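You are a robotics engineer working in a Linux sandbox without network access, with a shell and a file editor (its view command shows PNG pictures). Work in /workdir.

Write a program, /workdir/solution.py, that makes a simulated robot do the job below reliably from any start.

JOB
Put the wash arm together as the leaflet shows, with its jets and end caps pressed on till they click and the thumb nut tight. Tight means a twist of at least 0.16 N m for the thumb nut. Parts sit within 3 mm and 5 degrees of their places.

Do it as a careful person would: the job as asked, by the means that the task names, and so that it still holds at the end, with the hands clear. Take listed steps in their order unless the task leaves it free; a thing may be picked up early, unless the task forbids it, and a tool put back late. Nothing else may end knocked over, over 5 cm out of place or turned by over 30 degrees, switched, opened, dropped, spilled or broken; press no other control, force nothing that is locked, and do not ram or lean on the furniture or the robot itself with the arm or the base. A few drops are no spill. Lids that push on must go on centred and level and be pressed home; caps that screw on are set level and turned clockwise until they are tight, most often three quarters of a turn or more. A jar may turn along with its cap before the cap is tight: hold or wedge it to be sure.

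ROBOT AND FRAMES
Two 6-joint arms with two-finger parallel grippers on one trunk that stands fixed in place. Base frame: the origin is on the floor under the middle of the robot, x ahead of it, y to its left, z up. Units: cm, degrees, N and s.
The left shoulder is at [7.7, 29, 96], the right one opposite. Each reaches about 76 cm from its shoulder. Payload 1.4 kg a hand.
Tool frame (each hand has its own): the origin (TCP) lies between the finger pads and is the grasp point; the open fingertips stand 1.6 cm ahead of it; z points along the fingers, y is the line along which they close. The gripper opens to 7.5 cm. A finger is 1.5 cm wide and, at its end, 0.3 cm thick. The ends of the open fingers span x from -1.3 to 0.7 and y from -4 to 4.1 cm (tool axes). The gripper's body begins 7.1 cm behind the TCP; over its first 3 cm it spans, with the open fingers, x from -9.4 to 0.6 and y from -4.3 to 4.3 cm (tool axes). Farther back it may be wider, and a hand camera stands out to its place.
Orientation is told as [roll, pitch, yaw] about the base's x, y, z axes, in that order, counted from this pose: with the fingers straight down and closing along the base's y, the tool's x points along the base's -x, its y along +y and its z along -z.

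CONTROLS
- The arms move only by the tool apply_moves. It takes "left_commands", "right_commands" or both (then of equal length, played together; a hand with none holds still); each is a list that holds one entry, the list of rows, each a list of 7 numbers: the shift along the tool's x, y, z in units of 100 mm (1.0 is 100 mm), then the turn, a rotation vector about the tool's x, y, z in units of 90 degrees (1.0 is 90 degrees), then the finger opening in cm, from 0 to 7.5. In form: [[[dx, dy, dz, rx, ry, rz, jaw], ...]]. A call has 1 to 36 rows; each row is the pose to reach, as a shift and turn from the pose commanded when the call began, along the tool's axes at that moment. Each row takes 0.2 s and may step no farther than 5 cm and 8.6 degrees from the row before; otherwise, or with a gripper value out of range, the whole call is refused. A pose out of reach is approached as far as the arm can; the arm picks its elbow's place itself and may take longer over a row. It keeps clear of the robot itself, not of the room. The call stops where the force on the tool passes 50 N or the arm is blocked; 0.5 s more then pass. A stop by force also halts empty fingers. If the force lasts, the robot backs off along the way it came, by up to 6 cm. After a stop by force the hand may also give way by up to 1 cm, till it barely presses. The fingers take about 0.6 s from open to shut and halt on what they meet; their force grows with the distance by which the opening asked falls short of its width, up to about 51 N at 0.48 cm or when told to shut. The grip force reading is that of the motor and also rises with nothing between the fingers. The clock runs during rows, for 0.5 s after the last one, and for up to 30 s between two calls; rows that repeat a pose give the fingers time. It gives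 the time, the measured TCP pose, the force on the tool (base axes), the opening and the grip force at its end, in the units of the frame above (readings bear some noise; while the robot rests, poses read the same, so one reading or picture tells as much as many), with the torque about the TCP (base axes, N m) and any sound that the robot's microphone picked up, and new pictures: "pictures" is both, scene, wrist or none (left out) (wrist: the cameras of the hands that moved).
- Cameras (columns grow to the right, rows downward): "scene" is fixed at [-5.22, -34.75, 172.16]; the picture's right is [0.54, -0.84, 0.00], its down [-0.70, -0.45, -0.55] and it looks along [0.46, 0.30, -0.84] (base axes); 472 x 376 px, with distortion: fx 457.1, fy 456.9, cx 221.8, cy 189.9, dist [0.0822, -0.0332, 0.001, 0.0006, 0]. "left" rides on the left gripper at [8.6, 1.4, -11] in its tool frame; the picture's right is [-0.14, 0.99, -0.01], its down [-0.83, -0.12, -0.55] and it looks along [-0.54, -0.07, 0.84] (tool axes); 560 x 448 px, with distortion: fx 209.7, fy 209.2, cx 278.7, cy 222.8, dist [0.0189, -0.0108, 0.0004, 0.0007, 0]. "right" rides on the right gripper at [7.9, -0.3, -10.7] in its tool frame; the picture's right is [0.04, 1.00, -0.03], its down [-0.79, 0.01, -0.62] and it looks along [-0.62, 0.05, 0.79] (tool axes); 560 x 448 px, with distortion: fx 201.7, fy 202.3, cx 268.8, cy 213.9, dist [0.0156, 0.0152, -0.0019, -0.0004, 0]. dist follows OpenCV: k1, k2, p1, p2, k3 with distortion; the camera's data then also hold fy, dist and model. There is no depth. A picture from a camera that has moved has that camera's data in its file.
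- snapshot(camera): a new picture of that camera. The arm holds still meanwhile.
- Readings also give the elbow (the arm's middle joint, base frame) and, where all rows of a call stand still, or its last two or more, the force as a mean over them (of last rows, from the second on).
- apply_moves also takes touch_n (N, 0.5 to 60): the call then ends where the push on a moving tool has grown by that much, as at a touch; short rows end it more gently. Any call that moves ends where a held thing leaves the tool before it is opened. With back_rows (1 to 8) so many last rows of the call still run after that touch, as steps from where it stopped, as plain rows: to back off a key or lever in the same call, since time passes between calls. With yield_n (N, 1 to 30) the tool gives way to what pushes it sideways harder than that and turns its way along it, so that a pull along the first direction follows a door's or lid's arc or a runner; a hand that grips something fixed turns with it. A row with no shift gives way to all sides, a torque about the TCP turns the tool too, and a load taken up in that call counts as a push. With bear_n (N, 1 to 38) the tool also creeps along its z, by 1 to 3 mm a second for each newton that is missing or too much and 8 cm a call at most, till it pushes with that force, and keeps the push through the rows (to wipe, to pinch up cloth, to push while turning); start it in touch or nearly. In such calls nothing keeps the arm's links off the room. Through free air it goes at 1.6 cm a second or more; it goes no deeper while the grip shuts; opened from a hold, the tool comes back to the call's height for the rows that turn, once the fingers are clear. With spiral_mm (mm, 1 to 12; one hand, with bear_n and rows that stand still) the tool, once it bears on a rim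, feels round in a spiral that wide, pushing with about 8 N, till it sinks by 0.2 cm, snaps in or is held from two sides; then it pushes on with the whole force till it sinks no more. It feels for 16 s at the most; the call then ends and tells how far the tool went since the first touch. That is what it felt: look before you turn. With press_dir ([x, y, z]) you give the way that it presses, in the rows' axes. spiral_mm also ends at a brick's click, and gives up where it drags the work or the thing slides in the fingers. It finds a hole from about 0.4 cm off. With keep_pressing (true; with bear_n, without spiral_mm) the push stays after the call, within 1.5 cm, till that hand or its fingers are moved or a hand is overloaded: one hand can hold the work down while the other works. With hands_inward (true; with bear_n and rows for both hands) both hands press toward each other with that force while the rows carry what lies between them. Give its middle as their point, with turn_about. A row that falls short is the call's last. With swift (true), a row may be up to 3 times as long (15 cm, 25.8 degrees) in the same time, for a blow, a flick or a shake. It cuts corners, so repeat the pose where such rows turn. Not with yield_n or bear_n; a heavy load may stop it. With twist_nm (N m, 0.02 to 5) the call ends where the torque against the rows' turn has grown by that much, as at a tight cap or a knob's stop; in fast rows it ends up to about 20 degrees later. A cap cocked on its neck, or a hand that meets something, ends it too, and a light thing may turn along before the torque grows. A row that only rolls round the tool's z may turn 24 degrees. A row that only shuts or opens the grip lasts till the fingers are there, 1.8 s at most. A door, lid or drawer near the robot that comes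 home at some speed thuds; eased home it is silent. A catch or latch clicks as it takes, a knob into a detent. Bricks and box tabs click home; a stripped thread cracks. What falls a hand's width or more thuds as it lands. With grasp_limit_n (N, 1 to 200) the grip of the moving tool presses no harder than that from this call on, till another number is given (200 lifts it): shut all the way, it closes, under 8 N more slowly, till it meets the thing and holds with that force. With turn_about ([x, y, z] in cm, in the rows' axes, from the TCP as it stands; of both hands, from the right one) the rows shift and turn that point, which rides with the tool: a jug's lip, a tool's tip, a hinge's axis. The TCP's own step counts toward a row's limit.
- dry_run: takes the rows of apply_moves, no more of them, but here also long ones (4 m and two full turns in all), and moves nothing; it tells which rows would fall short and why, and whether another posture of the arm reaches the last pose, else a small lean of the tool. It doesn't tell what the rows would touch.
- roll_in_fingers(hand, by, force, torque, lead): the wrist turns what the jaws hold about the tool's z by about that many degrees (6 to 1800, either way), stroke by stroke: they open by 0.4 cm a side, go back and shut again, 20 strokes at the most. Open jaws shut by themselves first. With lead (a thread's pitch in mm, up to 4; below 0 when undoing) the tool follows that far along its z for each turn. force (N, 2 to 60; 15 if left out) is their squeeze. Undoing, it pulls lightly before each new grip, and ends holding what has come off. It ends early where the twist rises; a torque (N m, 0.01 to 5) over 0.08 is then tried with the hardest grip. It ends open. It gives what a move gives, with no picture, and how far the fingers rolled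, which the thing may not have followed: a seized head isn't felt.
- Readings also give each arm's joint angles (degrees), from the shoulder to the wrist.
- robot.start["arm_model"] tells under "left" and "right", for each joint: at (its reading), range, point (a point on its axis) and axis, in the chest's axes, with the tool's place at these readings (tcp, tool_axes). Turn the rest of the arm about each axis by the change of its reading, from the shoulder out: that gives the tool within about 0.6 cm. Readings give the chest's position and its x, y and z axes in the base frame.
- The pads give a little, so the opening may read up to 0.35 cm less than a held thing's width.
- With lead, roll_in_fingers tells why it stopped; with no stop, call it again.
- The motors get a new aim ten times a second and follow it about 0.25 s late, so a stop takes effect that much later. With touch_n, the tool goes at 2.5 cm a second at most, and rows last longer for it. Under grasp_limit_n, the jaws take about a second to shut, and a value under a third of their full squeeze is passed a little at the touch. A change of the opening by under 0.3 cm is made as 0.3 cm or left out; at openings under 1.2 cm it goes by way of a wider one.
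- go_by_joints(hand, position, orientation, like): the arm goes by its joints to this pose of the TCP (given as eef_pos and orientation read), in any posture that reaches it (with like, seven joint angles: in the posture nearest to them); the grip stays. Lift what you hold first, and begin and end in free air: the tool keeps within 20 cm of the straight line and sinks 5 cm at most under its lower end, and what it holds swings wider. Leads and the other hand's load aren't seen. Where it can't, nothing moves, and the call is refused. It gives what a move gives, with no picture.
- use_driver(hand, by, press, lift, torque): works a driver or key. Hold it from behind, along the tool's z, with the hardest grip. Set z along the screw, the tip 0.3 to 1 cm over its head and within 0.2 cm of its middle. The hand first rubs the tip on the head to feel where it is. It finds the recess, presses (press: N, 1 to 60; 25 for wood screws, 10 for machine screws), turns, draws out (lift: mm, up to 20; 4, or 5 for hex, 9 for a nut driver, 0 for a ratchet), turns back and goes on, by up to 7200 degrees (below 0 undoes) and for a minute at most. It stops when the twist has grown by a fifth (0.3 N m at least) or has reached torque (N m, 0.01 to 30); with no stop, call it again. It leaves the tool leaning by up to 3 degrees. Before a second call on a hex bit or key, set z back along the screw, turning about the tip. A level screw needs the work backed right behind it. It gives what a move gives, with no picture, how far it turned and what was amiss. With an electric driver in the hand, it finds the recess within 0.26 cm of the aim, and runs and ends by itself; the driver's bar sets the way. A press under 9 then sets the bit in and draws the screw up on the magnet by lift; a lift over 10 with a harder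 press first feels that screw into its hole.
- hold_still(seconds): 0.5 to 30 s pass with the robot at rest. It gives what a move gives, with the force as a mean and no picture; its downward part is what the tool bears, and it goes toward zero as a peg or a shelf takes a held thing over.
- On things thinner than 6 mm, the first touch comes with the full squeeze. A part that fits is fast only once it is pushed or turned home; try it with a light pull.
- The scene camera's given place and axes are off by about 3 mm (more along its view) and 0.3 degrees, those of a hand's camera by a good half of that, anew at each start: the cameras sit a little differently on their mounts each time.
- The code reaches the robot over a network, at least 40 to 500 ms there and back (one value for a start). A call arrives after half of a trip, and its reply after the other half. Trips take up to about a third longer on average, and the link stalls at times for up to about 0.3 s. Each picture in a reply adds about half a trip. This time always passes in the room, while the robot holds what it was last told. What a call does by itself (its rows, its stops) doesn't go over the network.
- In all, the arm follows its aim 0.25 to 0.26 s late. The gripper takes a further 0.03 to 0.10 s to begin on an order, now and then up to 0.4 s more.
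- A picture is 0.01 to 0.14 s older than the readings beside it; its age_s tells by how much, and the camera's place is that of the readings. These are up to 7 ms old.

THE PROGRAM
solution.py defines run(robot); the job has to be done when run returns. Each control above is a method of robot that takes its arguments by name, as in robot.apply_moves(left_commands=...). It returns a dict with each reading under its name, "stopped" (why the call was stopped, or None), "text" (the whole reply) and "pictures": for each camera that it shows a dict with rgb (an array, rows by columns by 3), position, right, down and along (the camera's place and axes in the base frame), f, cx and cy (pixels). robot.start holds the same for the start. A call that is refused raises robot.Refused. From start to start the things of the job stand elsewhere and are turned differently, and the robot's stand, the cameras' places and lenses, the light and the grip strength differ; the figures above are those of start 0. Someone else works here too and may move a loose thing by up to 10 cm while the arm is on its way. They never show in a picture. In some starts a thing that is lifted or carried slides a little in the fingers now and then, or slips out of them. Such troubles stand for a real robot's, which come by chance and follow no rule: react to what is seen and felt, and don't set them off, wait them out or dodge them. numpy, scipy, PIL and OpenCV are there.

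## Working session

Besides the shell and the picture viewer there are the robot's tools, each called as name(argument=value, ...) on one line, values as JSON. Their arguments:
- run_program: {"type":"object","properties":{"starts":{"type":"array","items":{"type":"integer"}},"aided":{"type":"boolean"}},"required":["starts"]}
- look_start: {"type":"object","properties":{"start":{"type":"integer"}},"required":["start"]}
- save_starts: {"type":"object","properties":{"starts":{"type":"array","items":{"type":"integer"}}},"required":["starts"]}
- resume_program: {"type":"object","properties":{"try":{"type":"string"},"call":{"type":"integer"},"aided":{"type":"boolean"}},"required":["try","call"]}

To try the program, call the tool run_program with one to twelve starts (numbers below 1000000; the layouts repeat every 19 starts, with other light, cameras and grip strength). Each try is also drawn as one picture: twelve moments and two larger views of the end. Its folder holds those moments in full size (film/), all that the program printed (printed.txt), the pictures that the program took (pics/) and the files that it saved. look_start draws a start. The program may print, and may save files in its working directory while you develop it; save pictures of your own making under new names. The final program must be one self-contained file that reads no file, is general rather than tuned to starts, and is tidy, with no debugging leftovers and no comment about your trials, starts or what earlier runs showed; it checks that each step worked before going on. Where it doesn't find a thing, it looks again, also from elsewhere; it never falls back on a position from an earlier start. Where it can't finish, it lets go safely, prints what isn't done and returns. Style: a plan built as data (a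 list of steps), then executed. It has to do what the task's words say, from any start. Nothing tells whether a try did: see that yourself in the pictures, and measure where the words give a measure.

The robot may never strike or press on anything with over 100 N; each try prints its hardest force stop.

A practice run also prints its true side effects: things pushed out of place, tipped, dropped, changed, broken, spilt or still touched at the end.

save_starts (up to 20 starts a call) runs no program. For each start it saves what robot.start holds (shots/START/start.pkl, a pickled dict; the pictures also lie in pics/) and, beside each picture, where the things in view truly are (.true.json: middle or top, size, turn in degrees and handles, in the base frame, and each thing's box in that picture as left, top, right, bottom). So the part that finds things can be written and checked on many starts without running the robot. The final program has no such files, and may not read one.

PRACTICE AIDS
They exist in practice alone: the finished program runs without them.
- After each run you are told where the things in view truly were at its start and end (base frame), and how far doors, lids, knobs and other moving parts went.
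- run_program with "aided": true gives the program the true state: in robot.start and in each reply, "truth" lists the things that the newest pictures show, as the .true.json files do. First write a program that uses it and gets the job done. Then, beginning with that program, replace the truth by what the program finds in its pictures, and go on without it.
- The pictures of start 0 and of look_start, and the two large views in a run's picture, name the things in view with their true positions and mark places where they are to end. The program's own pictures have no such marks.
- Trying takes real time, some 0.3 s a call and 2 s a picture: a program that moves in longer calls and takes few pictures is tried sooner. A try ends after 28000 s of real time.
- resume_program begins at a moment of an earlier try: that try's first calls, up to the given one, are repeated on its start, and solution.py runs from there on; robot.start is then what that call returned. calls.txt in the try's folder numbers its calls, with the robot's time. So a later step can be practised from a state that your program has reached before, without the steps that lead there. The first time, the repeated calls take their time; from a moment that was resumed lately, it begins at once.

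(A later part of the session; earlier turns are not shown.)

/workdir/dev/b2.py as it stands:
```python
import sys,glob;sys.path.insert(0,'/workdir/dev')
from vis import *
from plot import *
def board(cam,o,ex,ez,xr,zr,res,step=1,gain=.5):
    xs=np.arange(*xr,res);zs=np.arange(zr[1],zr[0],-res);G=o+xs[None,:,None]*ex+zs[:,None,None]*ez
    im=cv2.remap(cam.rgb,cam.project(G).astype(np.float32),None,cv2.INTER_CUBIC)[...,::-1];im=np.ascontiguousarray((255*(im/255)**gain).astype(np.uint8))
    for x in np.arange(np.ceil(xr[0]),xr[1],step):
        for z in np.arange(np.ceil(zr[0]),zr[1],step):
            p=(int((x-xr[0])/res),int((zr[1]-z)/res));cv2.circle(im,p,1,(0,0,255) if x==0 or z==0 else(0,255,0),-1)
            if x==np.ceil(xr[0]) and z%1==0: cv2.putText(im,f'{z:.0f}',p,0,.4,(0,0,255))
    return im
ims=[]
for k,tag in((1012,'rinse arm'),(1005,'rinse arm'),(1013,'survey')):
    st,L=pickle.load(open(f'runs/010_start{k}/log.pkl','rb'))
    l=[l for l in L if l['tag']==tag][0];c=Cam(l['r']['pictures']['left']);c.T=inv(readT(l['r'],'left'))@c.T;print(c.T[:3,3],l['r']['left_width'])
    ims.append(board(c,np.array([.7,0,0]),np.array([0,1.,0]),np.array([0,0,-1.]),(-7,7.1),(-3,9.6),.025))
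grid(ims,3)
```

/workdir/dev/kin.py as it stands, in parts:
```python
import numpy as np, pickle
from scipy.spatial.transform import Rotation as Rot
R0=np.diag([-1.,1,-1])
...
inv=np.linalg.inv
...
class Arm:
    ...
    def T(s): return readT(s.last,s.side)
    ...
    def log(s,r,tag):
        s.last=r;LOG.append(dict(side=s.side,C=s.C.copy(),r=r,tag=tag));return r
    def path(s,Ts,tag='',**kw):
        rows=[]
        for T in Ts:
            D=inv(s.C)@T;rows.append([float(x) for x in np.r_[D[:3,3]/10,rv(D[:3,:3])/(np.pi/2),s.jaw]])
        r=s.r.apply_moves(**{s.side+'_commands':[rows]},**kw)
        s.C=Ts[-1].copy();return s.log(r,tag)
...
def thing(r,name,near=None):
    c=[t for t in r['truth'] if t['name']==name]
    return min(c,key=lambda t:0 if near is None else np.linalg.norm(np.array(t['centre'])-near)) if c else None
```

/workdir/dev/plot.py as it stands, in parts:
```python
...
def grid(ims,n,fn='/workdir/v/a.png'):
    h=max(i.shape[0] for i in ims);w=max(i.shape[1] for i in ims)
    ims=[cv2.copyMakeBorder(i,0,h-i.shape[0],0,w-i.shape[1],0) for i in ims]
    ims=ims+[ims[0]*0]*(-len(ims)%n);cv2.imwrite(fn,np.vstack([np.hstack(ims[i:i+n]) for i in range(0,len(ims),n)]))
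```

View /workdir/v/a.png

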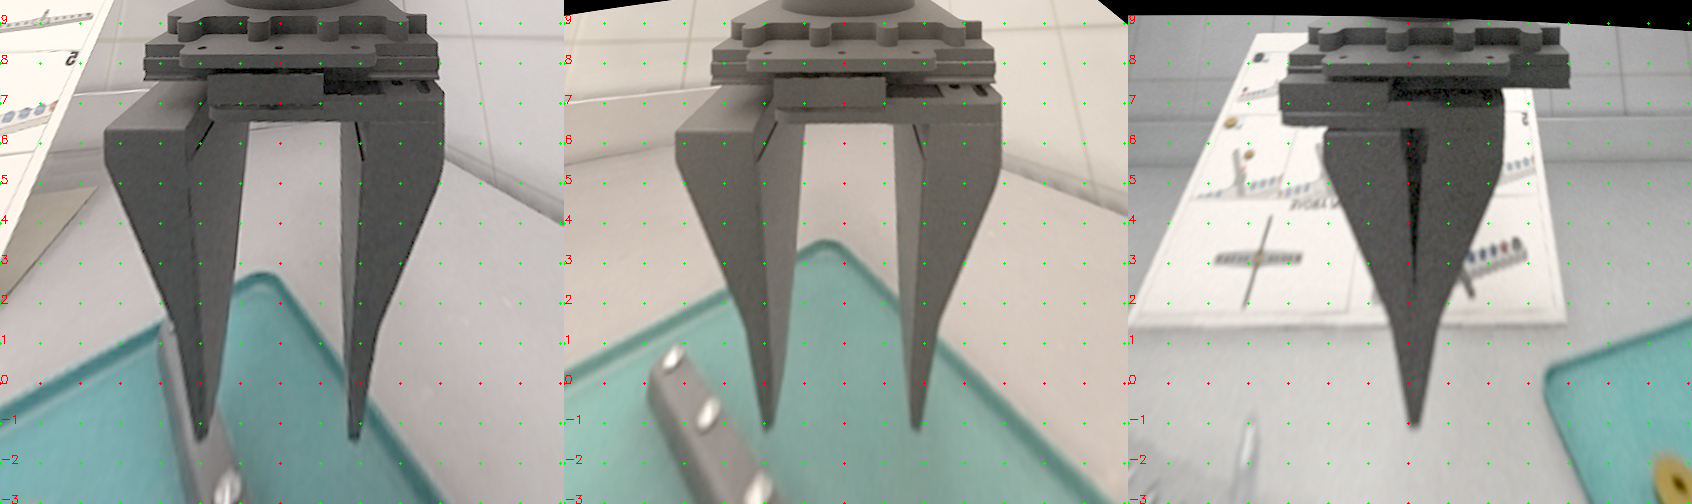

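```bash
mkdir -p /workdir/src && cd /workdir
cat > build.py <<'E'
import glob,sys
s='\n\n'.join(open(f).read().rstrip('\n')+'\n' for f in sorted(glob.glob('/workdir/src/*.py')))
open('/workdir/dev/sol.py','w').write(s)
if 'lib' not in sys.argv:
    if 'dev' in sys.argv: s+='\n\n'+open('/workdir/dev/hook.py').read()+'\n'+'\n'.join(a for a in sys.argv[2:])+'\n'
    open('/workdir/solution.py','w').write(s)
E
cat > src/1_head.py <<'E'
"""Puts the wash arm together as its leaflet shows.

One Kalman filter holds the places of all things and the errors of both arms, and
every hand picture refines it. PLAN lists the leaflet's steps; each is carried out
and checked before the next. Lengths are in cm and angles in radians unless a name
says otherwise. The table frame is the base frame moved up to the table top.
"""
import itertools
from dataclasses import dataclass, field

import cv2
import numpy as np
from scipy.spatial.transform import Rotation

DEG = np.pi / 180
UP = np.array([0.0, 0.0, 1.0])


@dataclass(frozen=True)
class Shape:
    """A round thing at its nominal size, and the colour of its upper face."""
    profile: tuple                  # (radius, height) from the foot up
    bore: float = 0.0               # radius of the hole seen from above
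    centre: float = 0.0             # height of the point that pictures measure
    hue: tuple = None               # (middle, spread) in degrees; None for greys
    value: tuple = (0.0, 9.0)       # brightness against the table's
    dot: int = 0                    # -1 or 1 for a mere dark or bright dot

    @property
    def radius(self):
        return max(radius for radius, _ in self.profile)

    @property
    def height(self):
        return self.profile[-1][1]


JET = ((0.75, 0), (0.8, 0.05), (0.8, 1.2), (0.5, 1.7))
SHAPES = {
    "wash jet": Shape(JET, 0, 0.8, hue=(222, 22)),
    "wide jet": Shape(JET, 0, 0.8, hue=(2, 25)),
    "end cap": Shape(((1.1, 0), (1.15, 0.05), (1.15, 1.4), (1.05, 1.5)), 0, 0.75, value=(0, 0.65)),
    "bearing sleeve": Shape(((1.15, 0), (1.2, 0.05), (1.2, 1.95), (1.15, 2)), 0.65, 2, value=(0.55, 9)),
    "rinse arm": Shape(((1.55, 1.4),), 0.65, 1.4, value=(0, 0.9)),
    "thrust ring": Shape(((1.2, 0), (1.25, 0.05), (1.25, 1.05), (1.2, 1.1)), 0.65, 0.6, hue=(133, 30)),
    "thumb nut": Shape(((1.45, 0.6), (1.5, 0.65), (1.5, 1.5), (1.4, 1.6)), 0.42, 1.6, hue=(46, 22)),
    "nipple": Shape(((0.2, 0),), dot=-1),
    "spigot": Shape(((0.4, 0),), dot=-1),
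    "nozzle": Shape(((0.33, 0),), dot=1),
}

# The wash arm and the rinse arm at nominal size: places along them, and heights.
NIPPLES = (-12.6, -10.0, -7.4, -4.8, 4.8, 7.4, 10.0, 12.6)
SPIGOTS = (-15.6, 15.6)
NOZZLES = (-11.5, -8.2, -5.0, 5.0, 8.2, 11.5)
DECK, NIPPLE_TOP, HUB_TOP, SHAFT_TOP, SPINDLE_TOP = 1.8, 2.5, 2.4, 7.0, 8.6
NOZZLE_TOP = 1.5
TRAY_FLOOR = 0.4
ROWS = {
    "wash arm": [("nipple", at, NIPPLE_TOP) for at in NIPPLES]
    + [("spigot", at, NIPPLE_TOP) for at in SPIGOTS],
    "rinse arm": [("rinse arm", 0.0, 0.0)] + [("nozzle", at, NOZZLE_TOP) for at in NOZZLES],
}

# A finger in tool axes, from tip to root: z, least x, greatest x, thickness.
FINGER = np.array([[1.6, -0.5, 0.55, 0.25], [-1.4, -3.2, 0.7, 0.65],
                   [-5.4, -7.0, 0.7, 2.35], [-6.6, -8.0, 0.7, 2.35]])


class Trouble(Exception):
    """A step did not go as planned."""


# ---------------------------------------------------------------- geometry

def turn(vector):
    return cv2.Rodrigues(np.asarray(vector, float))[0]


def turn_vector(matrix):
    return Rotation.from_matrix(matrix).as_rotvec()


def pose(rotation=np.eye(3), position=(0, 0, 0)):
    matrix = np.eye(4)
    matrix[:3, :3], matrix[:3, 3] = rotation, position
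    return matrix


def inverse(matrix):
    return pose(matrix[:3, :3].T, -matrix[:3, 3] @ matrix[:3, :3])


def apply(matrix, points):
    return np.asarray(points) @ matrix[:3, :3].T + matrix[:3, 3]


def shifted(matrix, shift):
    return pose(matrix[:3, :3], matrix[:3, 3] + shift)


def difference(goal, start):
    """The shift and the turn, in fixed axes, that lead from one pose to another."""
    return np.r_[goal[:3, 3] - start[:3, 3], turn_vector(goal[:3, :3] @ start[:3, :3].T)]


def direction(angle):
    return np.array([np.cos(angle), np.sin(angle), 0.0])


def bearing(vector):
    return np.arctan2(vector[1], vector[0])


def wrap(angle, period=2 * np.pi):
    return (angle + period / 2) % period - period / 2


def length(vectors):
    return np.linalg.norm(vectors, axis=-1)


CIRCLE = np.array([direction(a) for a in np.arange(48) * np.pi / 24])
FINGERS_DOWN = np.diag([-1.0, 1.0, -1.0])
E
cat > src/2_filter.py <<'E'
# ---------------------------------------------------------------- estimation

class Filter:
    """An extended Kalman filter over named blocks of numbers."""

    def __init__(self):
        self.mean, self.cov, self.slots = np.zeros(0), np.zeros((0, 0)), {}

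    def __getitem__(self, key):
        return self.mean[self.slots[key]]

    def sigma(self, key):
        return np.sqrt(np.diag(self.cov)[self.slots[key]])

    def add(self, key, mean, sigma):
        self.slots[key] = len(self.mean) + np.arange(len(sigma))
        self.mean = np.r_[self.mean, mean + np.zeros(len(sigma))]
        self.cov = np.pad(self.cov, (0, len(sigma)))
        self.loosen(key, sigma)

    def drop(self, key):
        gone = self.slots.pop(key)
        self.mean = np.delete(self.mean, gone)
        self.cov = np.delete(np.delete(self.cov, gone, 0), gone, 1)
        self.slots = {k: slot - len(gone) * (slot > gone[0]) for k, slot in self.slots.items()}

    def loosen(self, key, sigma):
        self.cov[self.slots[key], self.slots[key]] += np.square(sigma)

    def fade(self, key, kept, sigma):
        """Lets a block with a lasting spread of sigma forget all but a share of its value."""
        slot = self.slots[key]
        self.mean[slot] *= kept
        self.cov[slot] *= kept
        self.cov[:, slot] *= kept
        self.loosen(key, np.multiply(sigma, np.sqrt(1 - kept ** 2)))

    def linearise(self, function, keys):
        """The value and the Jacobian of a function that reads the given blocks."""
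        value = np.ravel(function())
        jacobian = np.zeros((len(value), len(self.mean)))
        for index in np.unique(np.concatenate([self.slots[key] for key in keys])):
            self.mean[index] += 1e-5
            jacobian[:, index] = (np.ravel(function()) - value) / 1e-5
            self.mean[index] -= 1e-5
        return value, jacobian

    def redefine(self, key, function, keys):
        value, jacobian = self.linearise(function, keys)
        change = np.eye(len(self.mean))
        change[self.slots[key]] = jacobian
        self.mean[self.slots[key]] = value
        self.cov = change @ self.cov @ change.T

    def observe(self, function, keys, measured, sigma):
        """Takes in rows of measurements, discounting wild ones; tells which rows fit."""
        measured = np.atleast_2d(measured)
        sigma = sigma + np.zeros(measured.shape)
        prior, doubt = self.mean.copy(), np.ones((len(measured), 1))
        for _ in range(4):
            value, jacobian = self.linearise(function, keys)
            surprise = measured.ravel() - value + jacobian @ (self.mean - prior)
            reach = self.cov @ jacobian.T
            for _ in range(6):
                weight = np.linalg.inv(jacobian @ reach + np.diag((sigma ** 2 * doubt).ravel()))
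                step = reach @ weight @ surprise
                rest = (surprise - jacobian @ step).reshape(measured.shape)
                misfit = length(rest / sigma)
                doubt = 1 + (misfit[:, None] / 2.5) ** 4
            self.mean = prior + step
            if np.abs((measured - np.reshape(function(), rest.shape) - rest) / sigma).max() < 0.3:
                break
        self.cov -= reach @ weight @ reach.T
        self.cov = (self.cov + self.cov.T) / 2
        return misfit < 3.5


def associate(pixels, cov, blobs, noise):
    """Pairs expected marks with blobs so that the pairs agree with each other.

    pixels and cov are the marks' expected places and joint covariance; blobs holds the
    candidates of each mark. Gives the pairing's score and the marks' likeliest places.
    """
    owner = np.repeat(np.arange(len(blobs)), [len(found) for found in blobs])
    if not len(owner):
        return 0.0, pixels
    spots, index = np.vstack(blobs), np.arange(len(blobs))
    noise = noise ** 2 + 0.002 * np.diag(cov).reshape(-1, 2).sum(1)

    def rate(mean, spread):
        own = spread.reshape(len(index), 2, -1, 2)[index, :, index] + noise[:, None, None] * np.eye(2)
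        miss = spots - mean[owner]
        distance = np.einsum("ni,nij,nj->n", miss, np.linalg.inv(own)[owner], miss)
        gain = 7 - distance / 2 - np.log(np.linalg.det(own))[owner] / 2
        return np.where(distance < 14, gain, -np.inf), own

    def grow(pick):
        mean, spread, free, total = pixels, cov, np.ones(len(owner), bool), 0.0
        gain, own = rate(mean, spread)
        picks = []
        while np.isfinite(gain[pick]):
            mark = owner[pick]
            total += gain[pick]
            picks.append(pick)
            link = spread[:, 2 * mark:2 * mark + 2]
            pull = link @ np.linalg.inv(own[mark])
            mean = mean + (pull @ (spots[pick] - mean[mark])).reshape(-1, 2)
            spread = spread - pull @ link.T
            free &= (owner != mark) & (length(spots - spots[pick]) > 2)
            gain, own = rate(mean, spread)
            gain[~free] = -np.inf
            pick = gain.argmax()
        mean[owner[picks]] = spots[picks]
        return total, mean

    first, _ = rate(pixels, cov)
    tries = [grow(pick) for pick in np.argsort(-first)[:40] if np.isfinite(first[pick])]
    return max(tries, key=lambda result: result[0], default=(0.0, pixels))
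E
cat > src/3_view.py <<'E'
# ---------------------------------------------------------------- pictures

def sample(image, pixels):
    pixels = np.asarray(pixels, np.float32)
    values = cv2.remap(image, pixels.reshape(len(pixels), -1, 2), None, cv2.INTER_LINEAR,
                       borderMode=cv2.BORDER_REPLICATE)
    return values.reshape(pixels.shape[:-1] + image.shape[2:])


def blur(image, sigma):
    return cv2.GaussianBlur(image, (0, 0), sigma)


def hull(pixels):
    return cv2.convexHull(np.float32(pixels))[:, 0]


def contour(pixels, count):
    """Evenly spaced points round some pixels, and their outward normals."""
    ring = hull(pixels).astype(float)
    ring = np.vstack([ring, ring[:1]])
    run = np.r_[0, np.cumsum(length(np.diff(ring, axis=0)))]
    stops = np.linspace(0, run[-1], count, endpoint=False)
    points = np.c_[np.interp(stops, run, ring[:, 0]), np.interp(stops, run, ring[:, 1])]
    along = np.roll(points, -1, 0) - np.roll(points, 1, 0)
    return points, along[:, ::-1] * [1, -1] / (length(along)[:, None] + 1e-9)


class View:
    """One picture of a hand camera; pose is the camera's place in the table frame."""
    CELL = 0.2
    RANGE = 58.0

    def __init__(self, picture, mount, opening):
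        self.focal = np.array([picture["f"], picture.get("fy", picture["f"])])
        self.middle = np.array([picture["cx"], picture["cy"]])
        self.distortion = np.array(picture.get("dist", np.zeros(5)), float)
        rgb = np.float32(picture["rgb"])
        self.size = np.array(rgb.shape[1::-1])
        self.pose = mount
        self.free = self.beside_gripper(opening)
        some = rgb[::4, ::4].reshape(-1, 3)
        some = some[some.max(1) <= max(250, np.percentile(some.max(1), 50))]
        white = np.median(some[some.min(1) >= np.percentile(some.min(1), 75)], axis=0)
        self.colour = rgb / np.maximum(white, 1)
        self.shade = np.log(self.colour.mean(2) + 0.1)

    def beside_gripper(self, opening):
        """A mask that is 1 where the gripper leaves the view free."""
        mask = np.ones(self.size[::-1], np.uint8)
        solids = [list(itertools.product((-9.4, 0.7), (-4.5, 4.5), (-6.4, -10.5)))]
        for side, k in itertools.product((-1, 1), range(len(FINGER) - 1)):
            solids.append([(x, side * (opening / 2 + y), z) for z, back, front, thick in FINGER[k:k + 2]
                           for x in (back, front) for y in (0, thick)])
        for corners in solids:
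            cv2.fillConvexPoly(mask, np.int32(hull(self.project(corners)).round()), 0)
        return np.float32(cv2.erode(mask, np.ones((5, 5)), borderValue=0))

    def project(self, points):
        local = (np.asarray(points, float) - self.pose[:3, 3]) @ self.pose[:3, :3]
        depth = np.maximum(local[..., 2], 0.5)
        x, y = local[..., 0] / depth, local[..., 1] / depth
        k1, k2, p1, p2, k3 = self.distortion
        r = np.minimum(x * x + y * y, 3.5)
        stretch = 1 + r * (k1 + r * (k2 + r * k3)) + np.clip(2 * (p1 * y + p2 * x), -0.1, 0.1)
        return np.stack([x * stretch + p2 * r, y * stretch + p1 * r], -1) * self.focal + self.middle

    def ground(self, pixels, height):
        """Where the rays through some pixels meet a level."""
        plain = (np.reshape(pixels, (-1, 1, 2)) - self.middle) / self.focal
        if not len(plain):
            return np.zeros((0, 3))
        plain = cv2.undistortPointsIter(plain, np.eye(3), self.distortion, None, None, (3, 30, 1e-8))
        rays = np.c_[plain[:, 0], np.ones(len(plain))] @ self.pose[:3, :3].T
        return self.pose[:3, 3] + rays * (height - self.pose[2, 3]) / np.minimum(rays[:, 2:], -0.02)

    def distance(self, points):
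        return length(points - self.pose[:3, 3])

    def shows(self, points):
        return (sample(self.free, self.project(points)) > 0.5) & (self.distance(points) < self.RANGE)

    def blobs(self):
        """For each shape, the pixels at which something of its size and colour shows."""
        ahead = direction(bearing(np.cross(UP, self.pose[:3, 0])) + np.pi)
        depth, width = np.mgrid[-8:54:self.CELL, -48:48:self.CELL]
        plane = (np.r_[self.pose[:2, 3], 1.8] + depth[..., None] * ahead
                 + width[..., None] * np.cross(UP, ahead))
        pixels = self.project(plane)
        valid = (sample(self.free, pixels) > 0.5) & (self.distance(plane) < self.RANGE)
        colour = sample(blur(self.colour, 0.7), pixels)
        shade = np.log(colour.mean(2) + 0.1)
        red, green, blue = cv2.split(colour / (colour.max(2, keepdims=True) + 0.1))
        _, saturation, value = cv2.split(cv2.cvtColor(colour + 0.03, cv2.COLOR_RGB2HSV))
        likeness = {
            "wash jet": np.maximum(blue - np.maximum(red, green), 0),
            "wide jet": np.maximum(red - np.maximum(green, blue), 0),
            "thrust ring": np.maximum(green - np.maximum(red, blue), 0),
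            "thumb nut": np.maximum(np.minimum(red, green) - blue, 0),
            "end cap": np.clip(1.3 - 3 * saturation, 0, 1) * np.clip(2.6 - 3.5 * value, 0, 1),
            "nozzle": shade,
        }
        found = {}
        for kind, shape in SHAPES.items():
            radius = shape.radius if kind in likeness or shape.dot else shape.bore
            sigma = max(0.8 * radius / self.CELL, 1.2)
            smooth = blur(likeness.get(kind, -shade), sigma)
            xx, xy, yy = (cv2.Sobel(smooth, -1, 2 - k, k) / 4 for k in range(3))
            peak = -((xx + yy) / 2 + np.hypot((xx - yy) / 2, xy)) * sigma ** 2
            top = (peak == cv2.dilate(peak, np.ones((7, 7)))) & (peak > 0.015) & valid
            found[kind] = pixels[top][np.argsort(-peak[top])[:120 if shape.dot else 14]]
        return found

    def silhouette(self, kind, foot, scale):
        rings = [CIRCLE * radius + UP * height for radius, height in SHAPES[kind].profile]
        return self.project(foot + scale * np.vstack(rings))

    def measure(self, kind, foot, scale, seed, free=None, search=2.0):
        """Fits a shape's edges near the seed pixel; gives its pixel, or None if it isn't there."""
        shape = SHAPES[kind]
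        free = self.free if free is None else free
        shift = seed - self.project(foot + UP * shape.centre * scale)
        top = foot + UP * shape.height * scale
        curves = [contour(self.silhouette(kind, foot, scale), 16 if shape.dot else 40)]
        if shape.bore:
            curves.append(contour(self.project(top + CIRCLE * shape.bore * scale), 24))
        points, normals = (np.vstack(part) for part in zip(*curves))
        spokes = np.vstack([curve - curve.mean(0) for curve, _ in curves])
        radius = length(spokes).mean()
        shown = sample(free, points + shift) > 0.5
        if shown.mean() < (0.9 if shape.dot else 0.35):
            return None
        move, growth, quality, contrast = self.fit_edges(
            points[shown] + shift, normals[shown], spokes[shown] / radius, shape.dot,
            search + 0.2 * radius)
        self.last = dict(growth=growth, quality=quality, contrast=contrast, radius=radius, shown=shown.mean())
        if shape.dot:
            return seed + move if contrast > 0.06 and quality > 0.5 else None
        if quality < 0.55 or abs(growth) > 0.6 + 0.12 * radius:
            return None

        def tint(ring_radius):
            ring = self.project(top + CIRCLE * ring_radius * scale) + shift + move
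            ring = ring[sample(free, ring) >= sample(free, ring).max()]
            median = np.median(sample(self.colour, ring), axis=0) + np.float32(0.03)
            return cv2.cvtColor(median[None, None], cv2.COLOR_RGB2HSV)[0, 0]

        hue, saturation, value = tint((max(shape.bore, 0.4) + shape.profile[-1][0]) / 2)
        hole = tint(0.2)[2] / value
        self.last.update(hue=hue, sat=saturation, value=value, hole=hole)
        if shape.hue:
            right = abs(wrap(hue - shape.hue[0], 360)) < shape.hue[1] and saturation > 0.3
        else:
            right = saturation < 0.3 and shape.value[0] < value < shape.value[1]
            right &= (hole < 0.78) == (shape.bore > 0)
        return seed + move if right else None

    def fit_edges(self, points, normals, spokes, sign, search):
        """Shifts and swells a curve onto the picture's edges.

        Gives the shift, the swelling, how well the edges follow the curve and their contrast.
        """
        def step(inner, outer):
            if sign:
                return np.maximum(sign * (sample(self.shade, inner) - sample(self.shade, outer)), 0)
            return length(sample(self.colour, inner) - sample(self.colour, outer))

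        ticks = np.linspace(-search, search, 2 * int(np.clip(1.5 * search, 4, 14)) + 1)
        shifts = np.stack(np.meshgrid(ticks, ticks), -1).reshape(-1, 1, 2)
        score = np.sqrt(step(points + shifts - normals, points + shifts + normals)).mean(1)
        best = np.argmax(score * (1 - 0.1 * (length(shifts[:, 0]) / search) ** 2))
        fit = np.r_[shifts[best, 0], 0]
        slopes = np.c_[normals, (spokes * normals).sum(1)]
        for reach in (2.5, 1.8, 1.8):
            ticks = np.arange(-reach - 0.5, reach + 0.6, 0.25)
            line = (points + fit[:2] + spokes * fit[2])[:, None] + normals[:, None] * ticks[:, None]
            edges = step(line - 0.75 * normals[:, None], line + 0.75 * normals[:, None])
            peak = np.argmax(edges * np.exp(-0.5 * (ticks / reach) ** 2), axis=1)
            contrast = edges[np.arange(len(peak)), peak]
            crest = np.maximum(edges - 0.6 * contrast[:, None], 1e-9)
            crest *= np.abs(ticks - ticks[peak, None]) < 1.6
            offset = crest @ ticks / crest.sum(1)
            weight = np.minimum(2 * contrast / (np.median(contrast) + 1e-6), 1) / (1 + (offset / 0.6) ** 2)
            fit += np.linalg.solve(slopes.T * weight @ slopes + np.diag([0.1, 0.1, 1.0]),
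                                   slopes.T * weight @ offset)
        return fit[:2], fit[2], weight.mean(), np.median(contrast)


def find_rows(points, stations, slack):
    """The likeliest (middle, angle) of a row of marks at the stations, among some points."""
    stations = np.sort(stations)
    first, second = np.triu_indices(len(points), 1)
    span = length(points[second] - points[first])
    guesses = []
    for a, b in itertools.combinations(stations, 2):
        near = np.abs(span / (b - a) - 1) < slack
        if b - a < 0.3 * np.ptp(stations) or not near.any():
            continue
        start, step = points[first[near]], (points[second] - points[first])[near] / (b - a)
        places = np.r_[stations, (stations[1:] + stations[:-1]) / 2, 0]
        for bend in np.linspace(-1, 1, 5) * slack / 50:
            along = places - a + bend * (places - a) * (places - b)
            spots = start[:, None] + step[:, None] * along[:, None]
            hit = np.exp(-(cKDTree(points).query(spots)[0] / 0.45) ** 2)
            score = hit[:, :len(stations)].sum(1) - hit[:, len(stations):-1].sum(1)
            guesses += [(score[k], spots[k, -1], bearing(step[k])) for k in np.argsort(-score)[:3]]
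    rows = []
    for score, middle, angle in sorted(guesses, key=lambda guess: -guess[0]):
        if score > 0.55 * len(stations) and all(length(middle - other) > 1.5 for other, _ in rows):
            rows.append((middle, angle))
    return rows[:3]
E
sed -i 's/^from scipy.spatial.transform import Rotation/from scipy.spatial import cKDTree\nfrom scipy.spatial.transform import Rotation/' src/1_head.py
cat > dev/b3.py <<'E'
import sys;sys.path.insert(0,'/workdir/dev')
from vis import *
from plot import *
exec(open('dev/b2.py').read().split('ims=[]')[0])
ims=[]
for k in(7,11):
    st,V=pickle.load(open(f'runs/005_start{k}/anch.pkl','rb'))
    C=[]
    for l in V:
        t=thing(l['r'],'rinse arm')
        if t and l['side']=='left':
            o=np.r_[t['centre'][:2],t['foot_top_z'][0]];a=np.radians(t['yaw']-90);u=np.array([np.cos(a),np.sin(a),0])*t['size'][1]/26;c=l['cam']
            if (abs(c.project([o-13*u,o+13*u])-[280,130])<[275,130]).all(): C.append((np.linalg.norm(c.T[:3,3]-o),c,o,u))
    C.sort(key=lambda x:x[0])
    for d,c,o,u in C[:2]:
        print(d,(c.T[:3,3]-o)@np.c_[u,np.cross([0,0,1],u),[0,0,1]]);ims.append(board(c,o+[0,0,1.4],u,np.cross([0,0,1],u),(-14,14.1),(-2.2,2.2),.018,gain=.7))
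grid(ims,1)
E
python3 dev/b3.py
```

```text
Traceback (most recent call last):
  File "/workdir/dev/b3.py", line 17, in <module>
    grid(ims,1)
    ~~~~^^^^^^^
  File "/workdir/dev/plot.py", line 19, in grid
    h=max(i.shape[0] for i in ims);w=max(i.shape[1] for i in ims)
ValueError: max() iterable argument is empty
```

View /workdir/v/a.png

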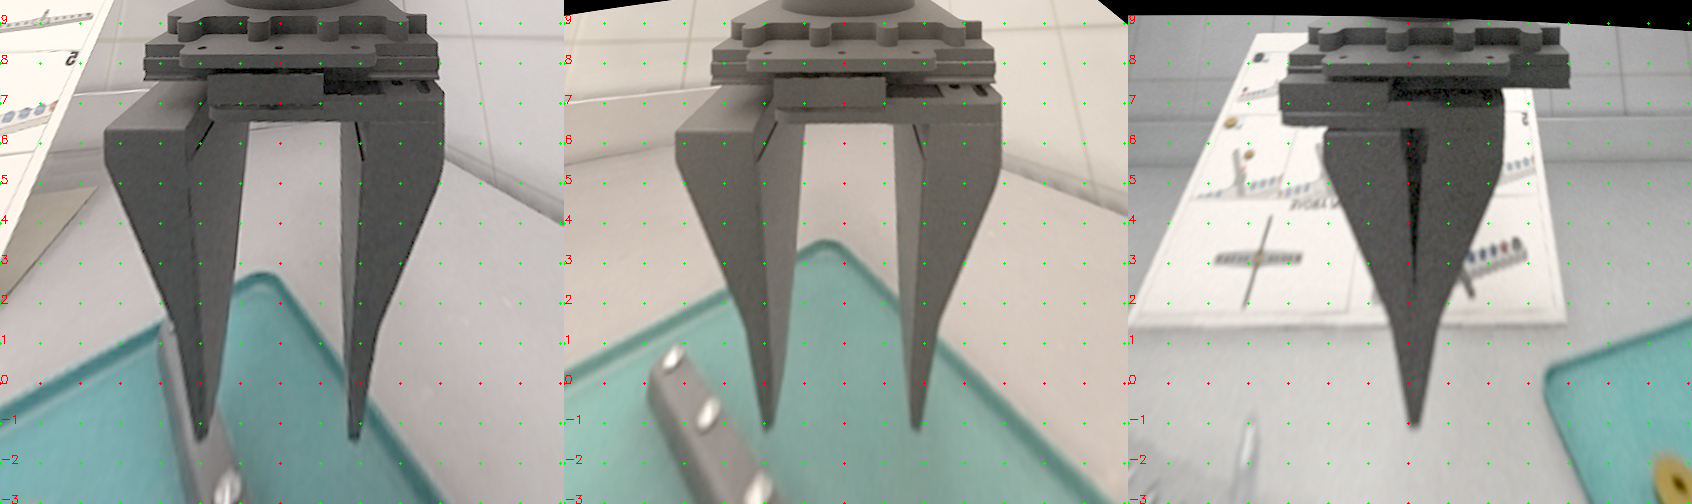

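```bash
cd /workdir && ls src && sed -i 's/if (abs(c.project(\[o-13\*u,o+13\*u\])-\[280,130\])<\[275,130\]).all()/if (abs(c.project([o-13*u,o+13*u])-[280,160])<[275,160]).all()/; s/for k in(7,11)/for k in(7,11,14)/; s/t=thing(l\[.r.\],.rinse arm.)/t=thing(l["r"],"rinse arm") or thing(st,"rinse arm")/' dev/b3.py && python3 dev/b3.py
```

```text
1_head.py
2_filter.py
3_view.py
20.423222091775028 [-15.487  -3.701  12.555]
22.520947674696934 [-17.494  -2.235  13.27 ]
21.70131785187821 [-16.583   0.731  13.746]
33.07250321031785 [-19.126 -14.785  22.263]
```

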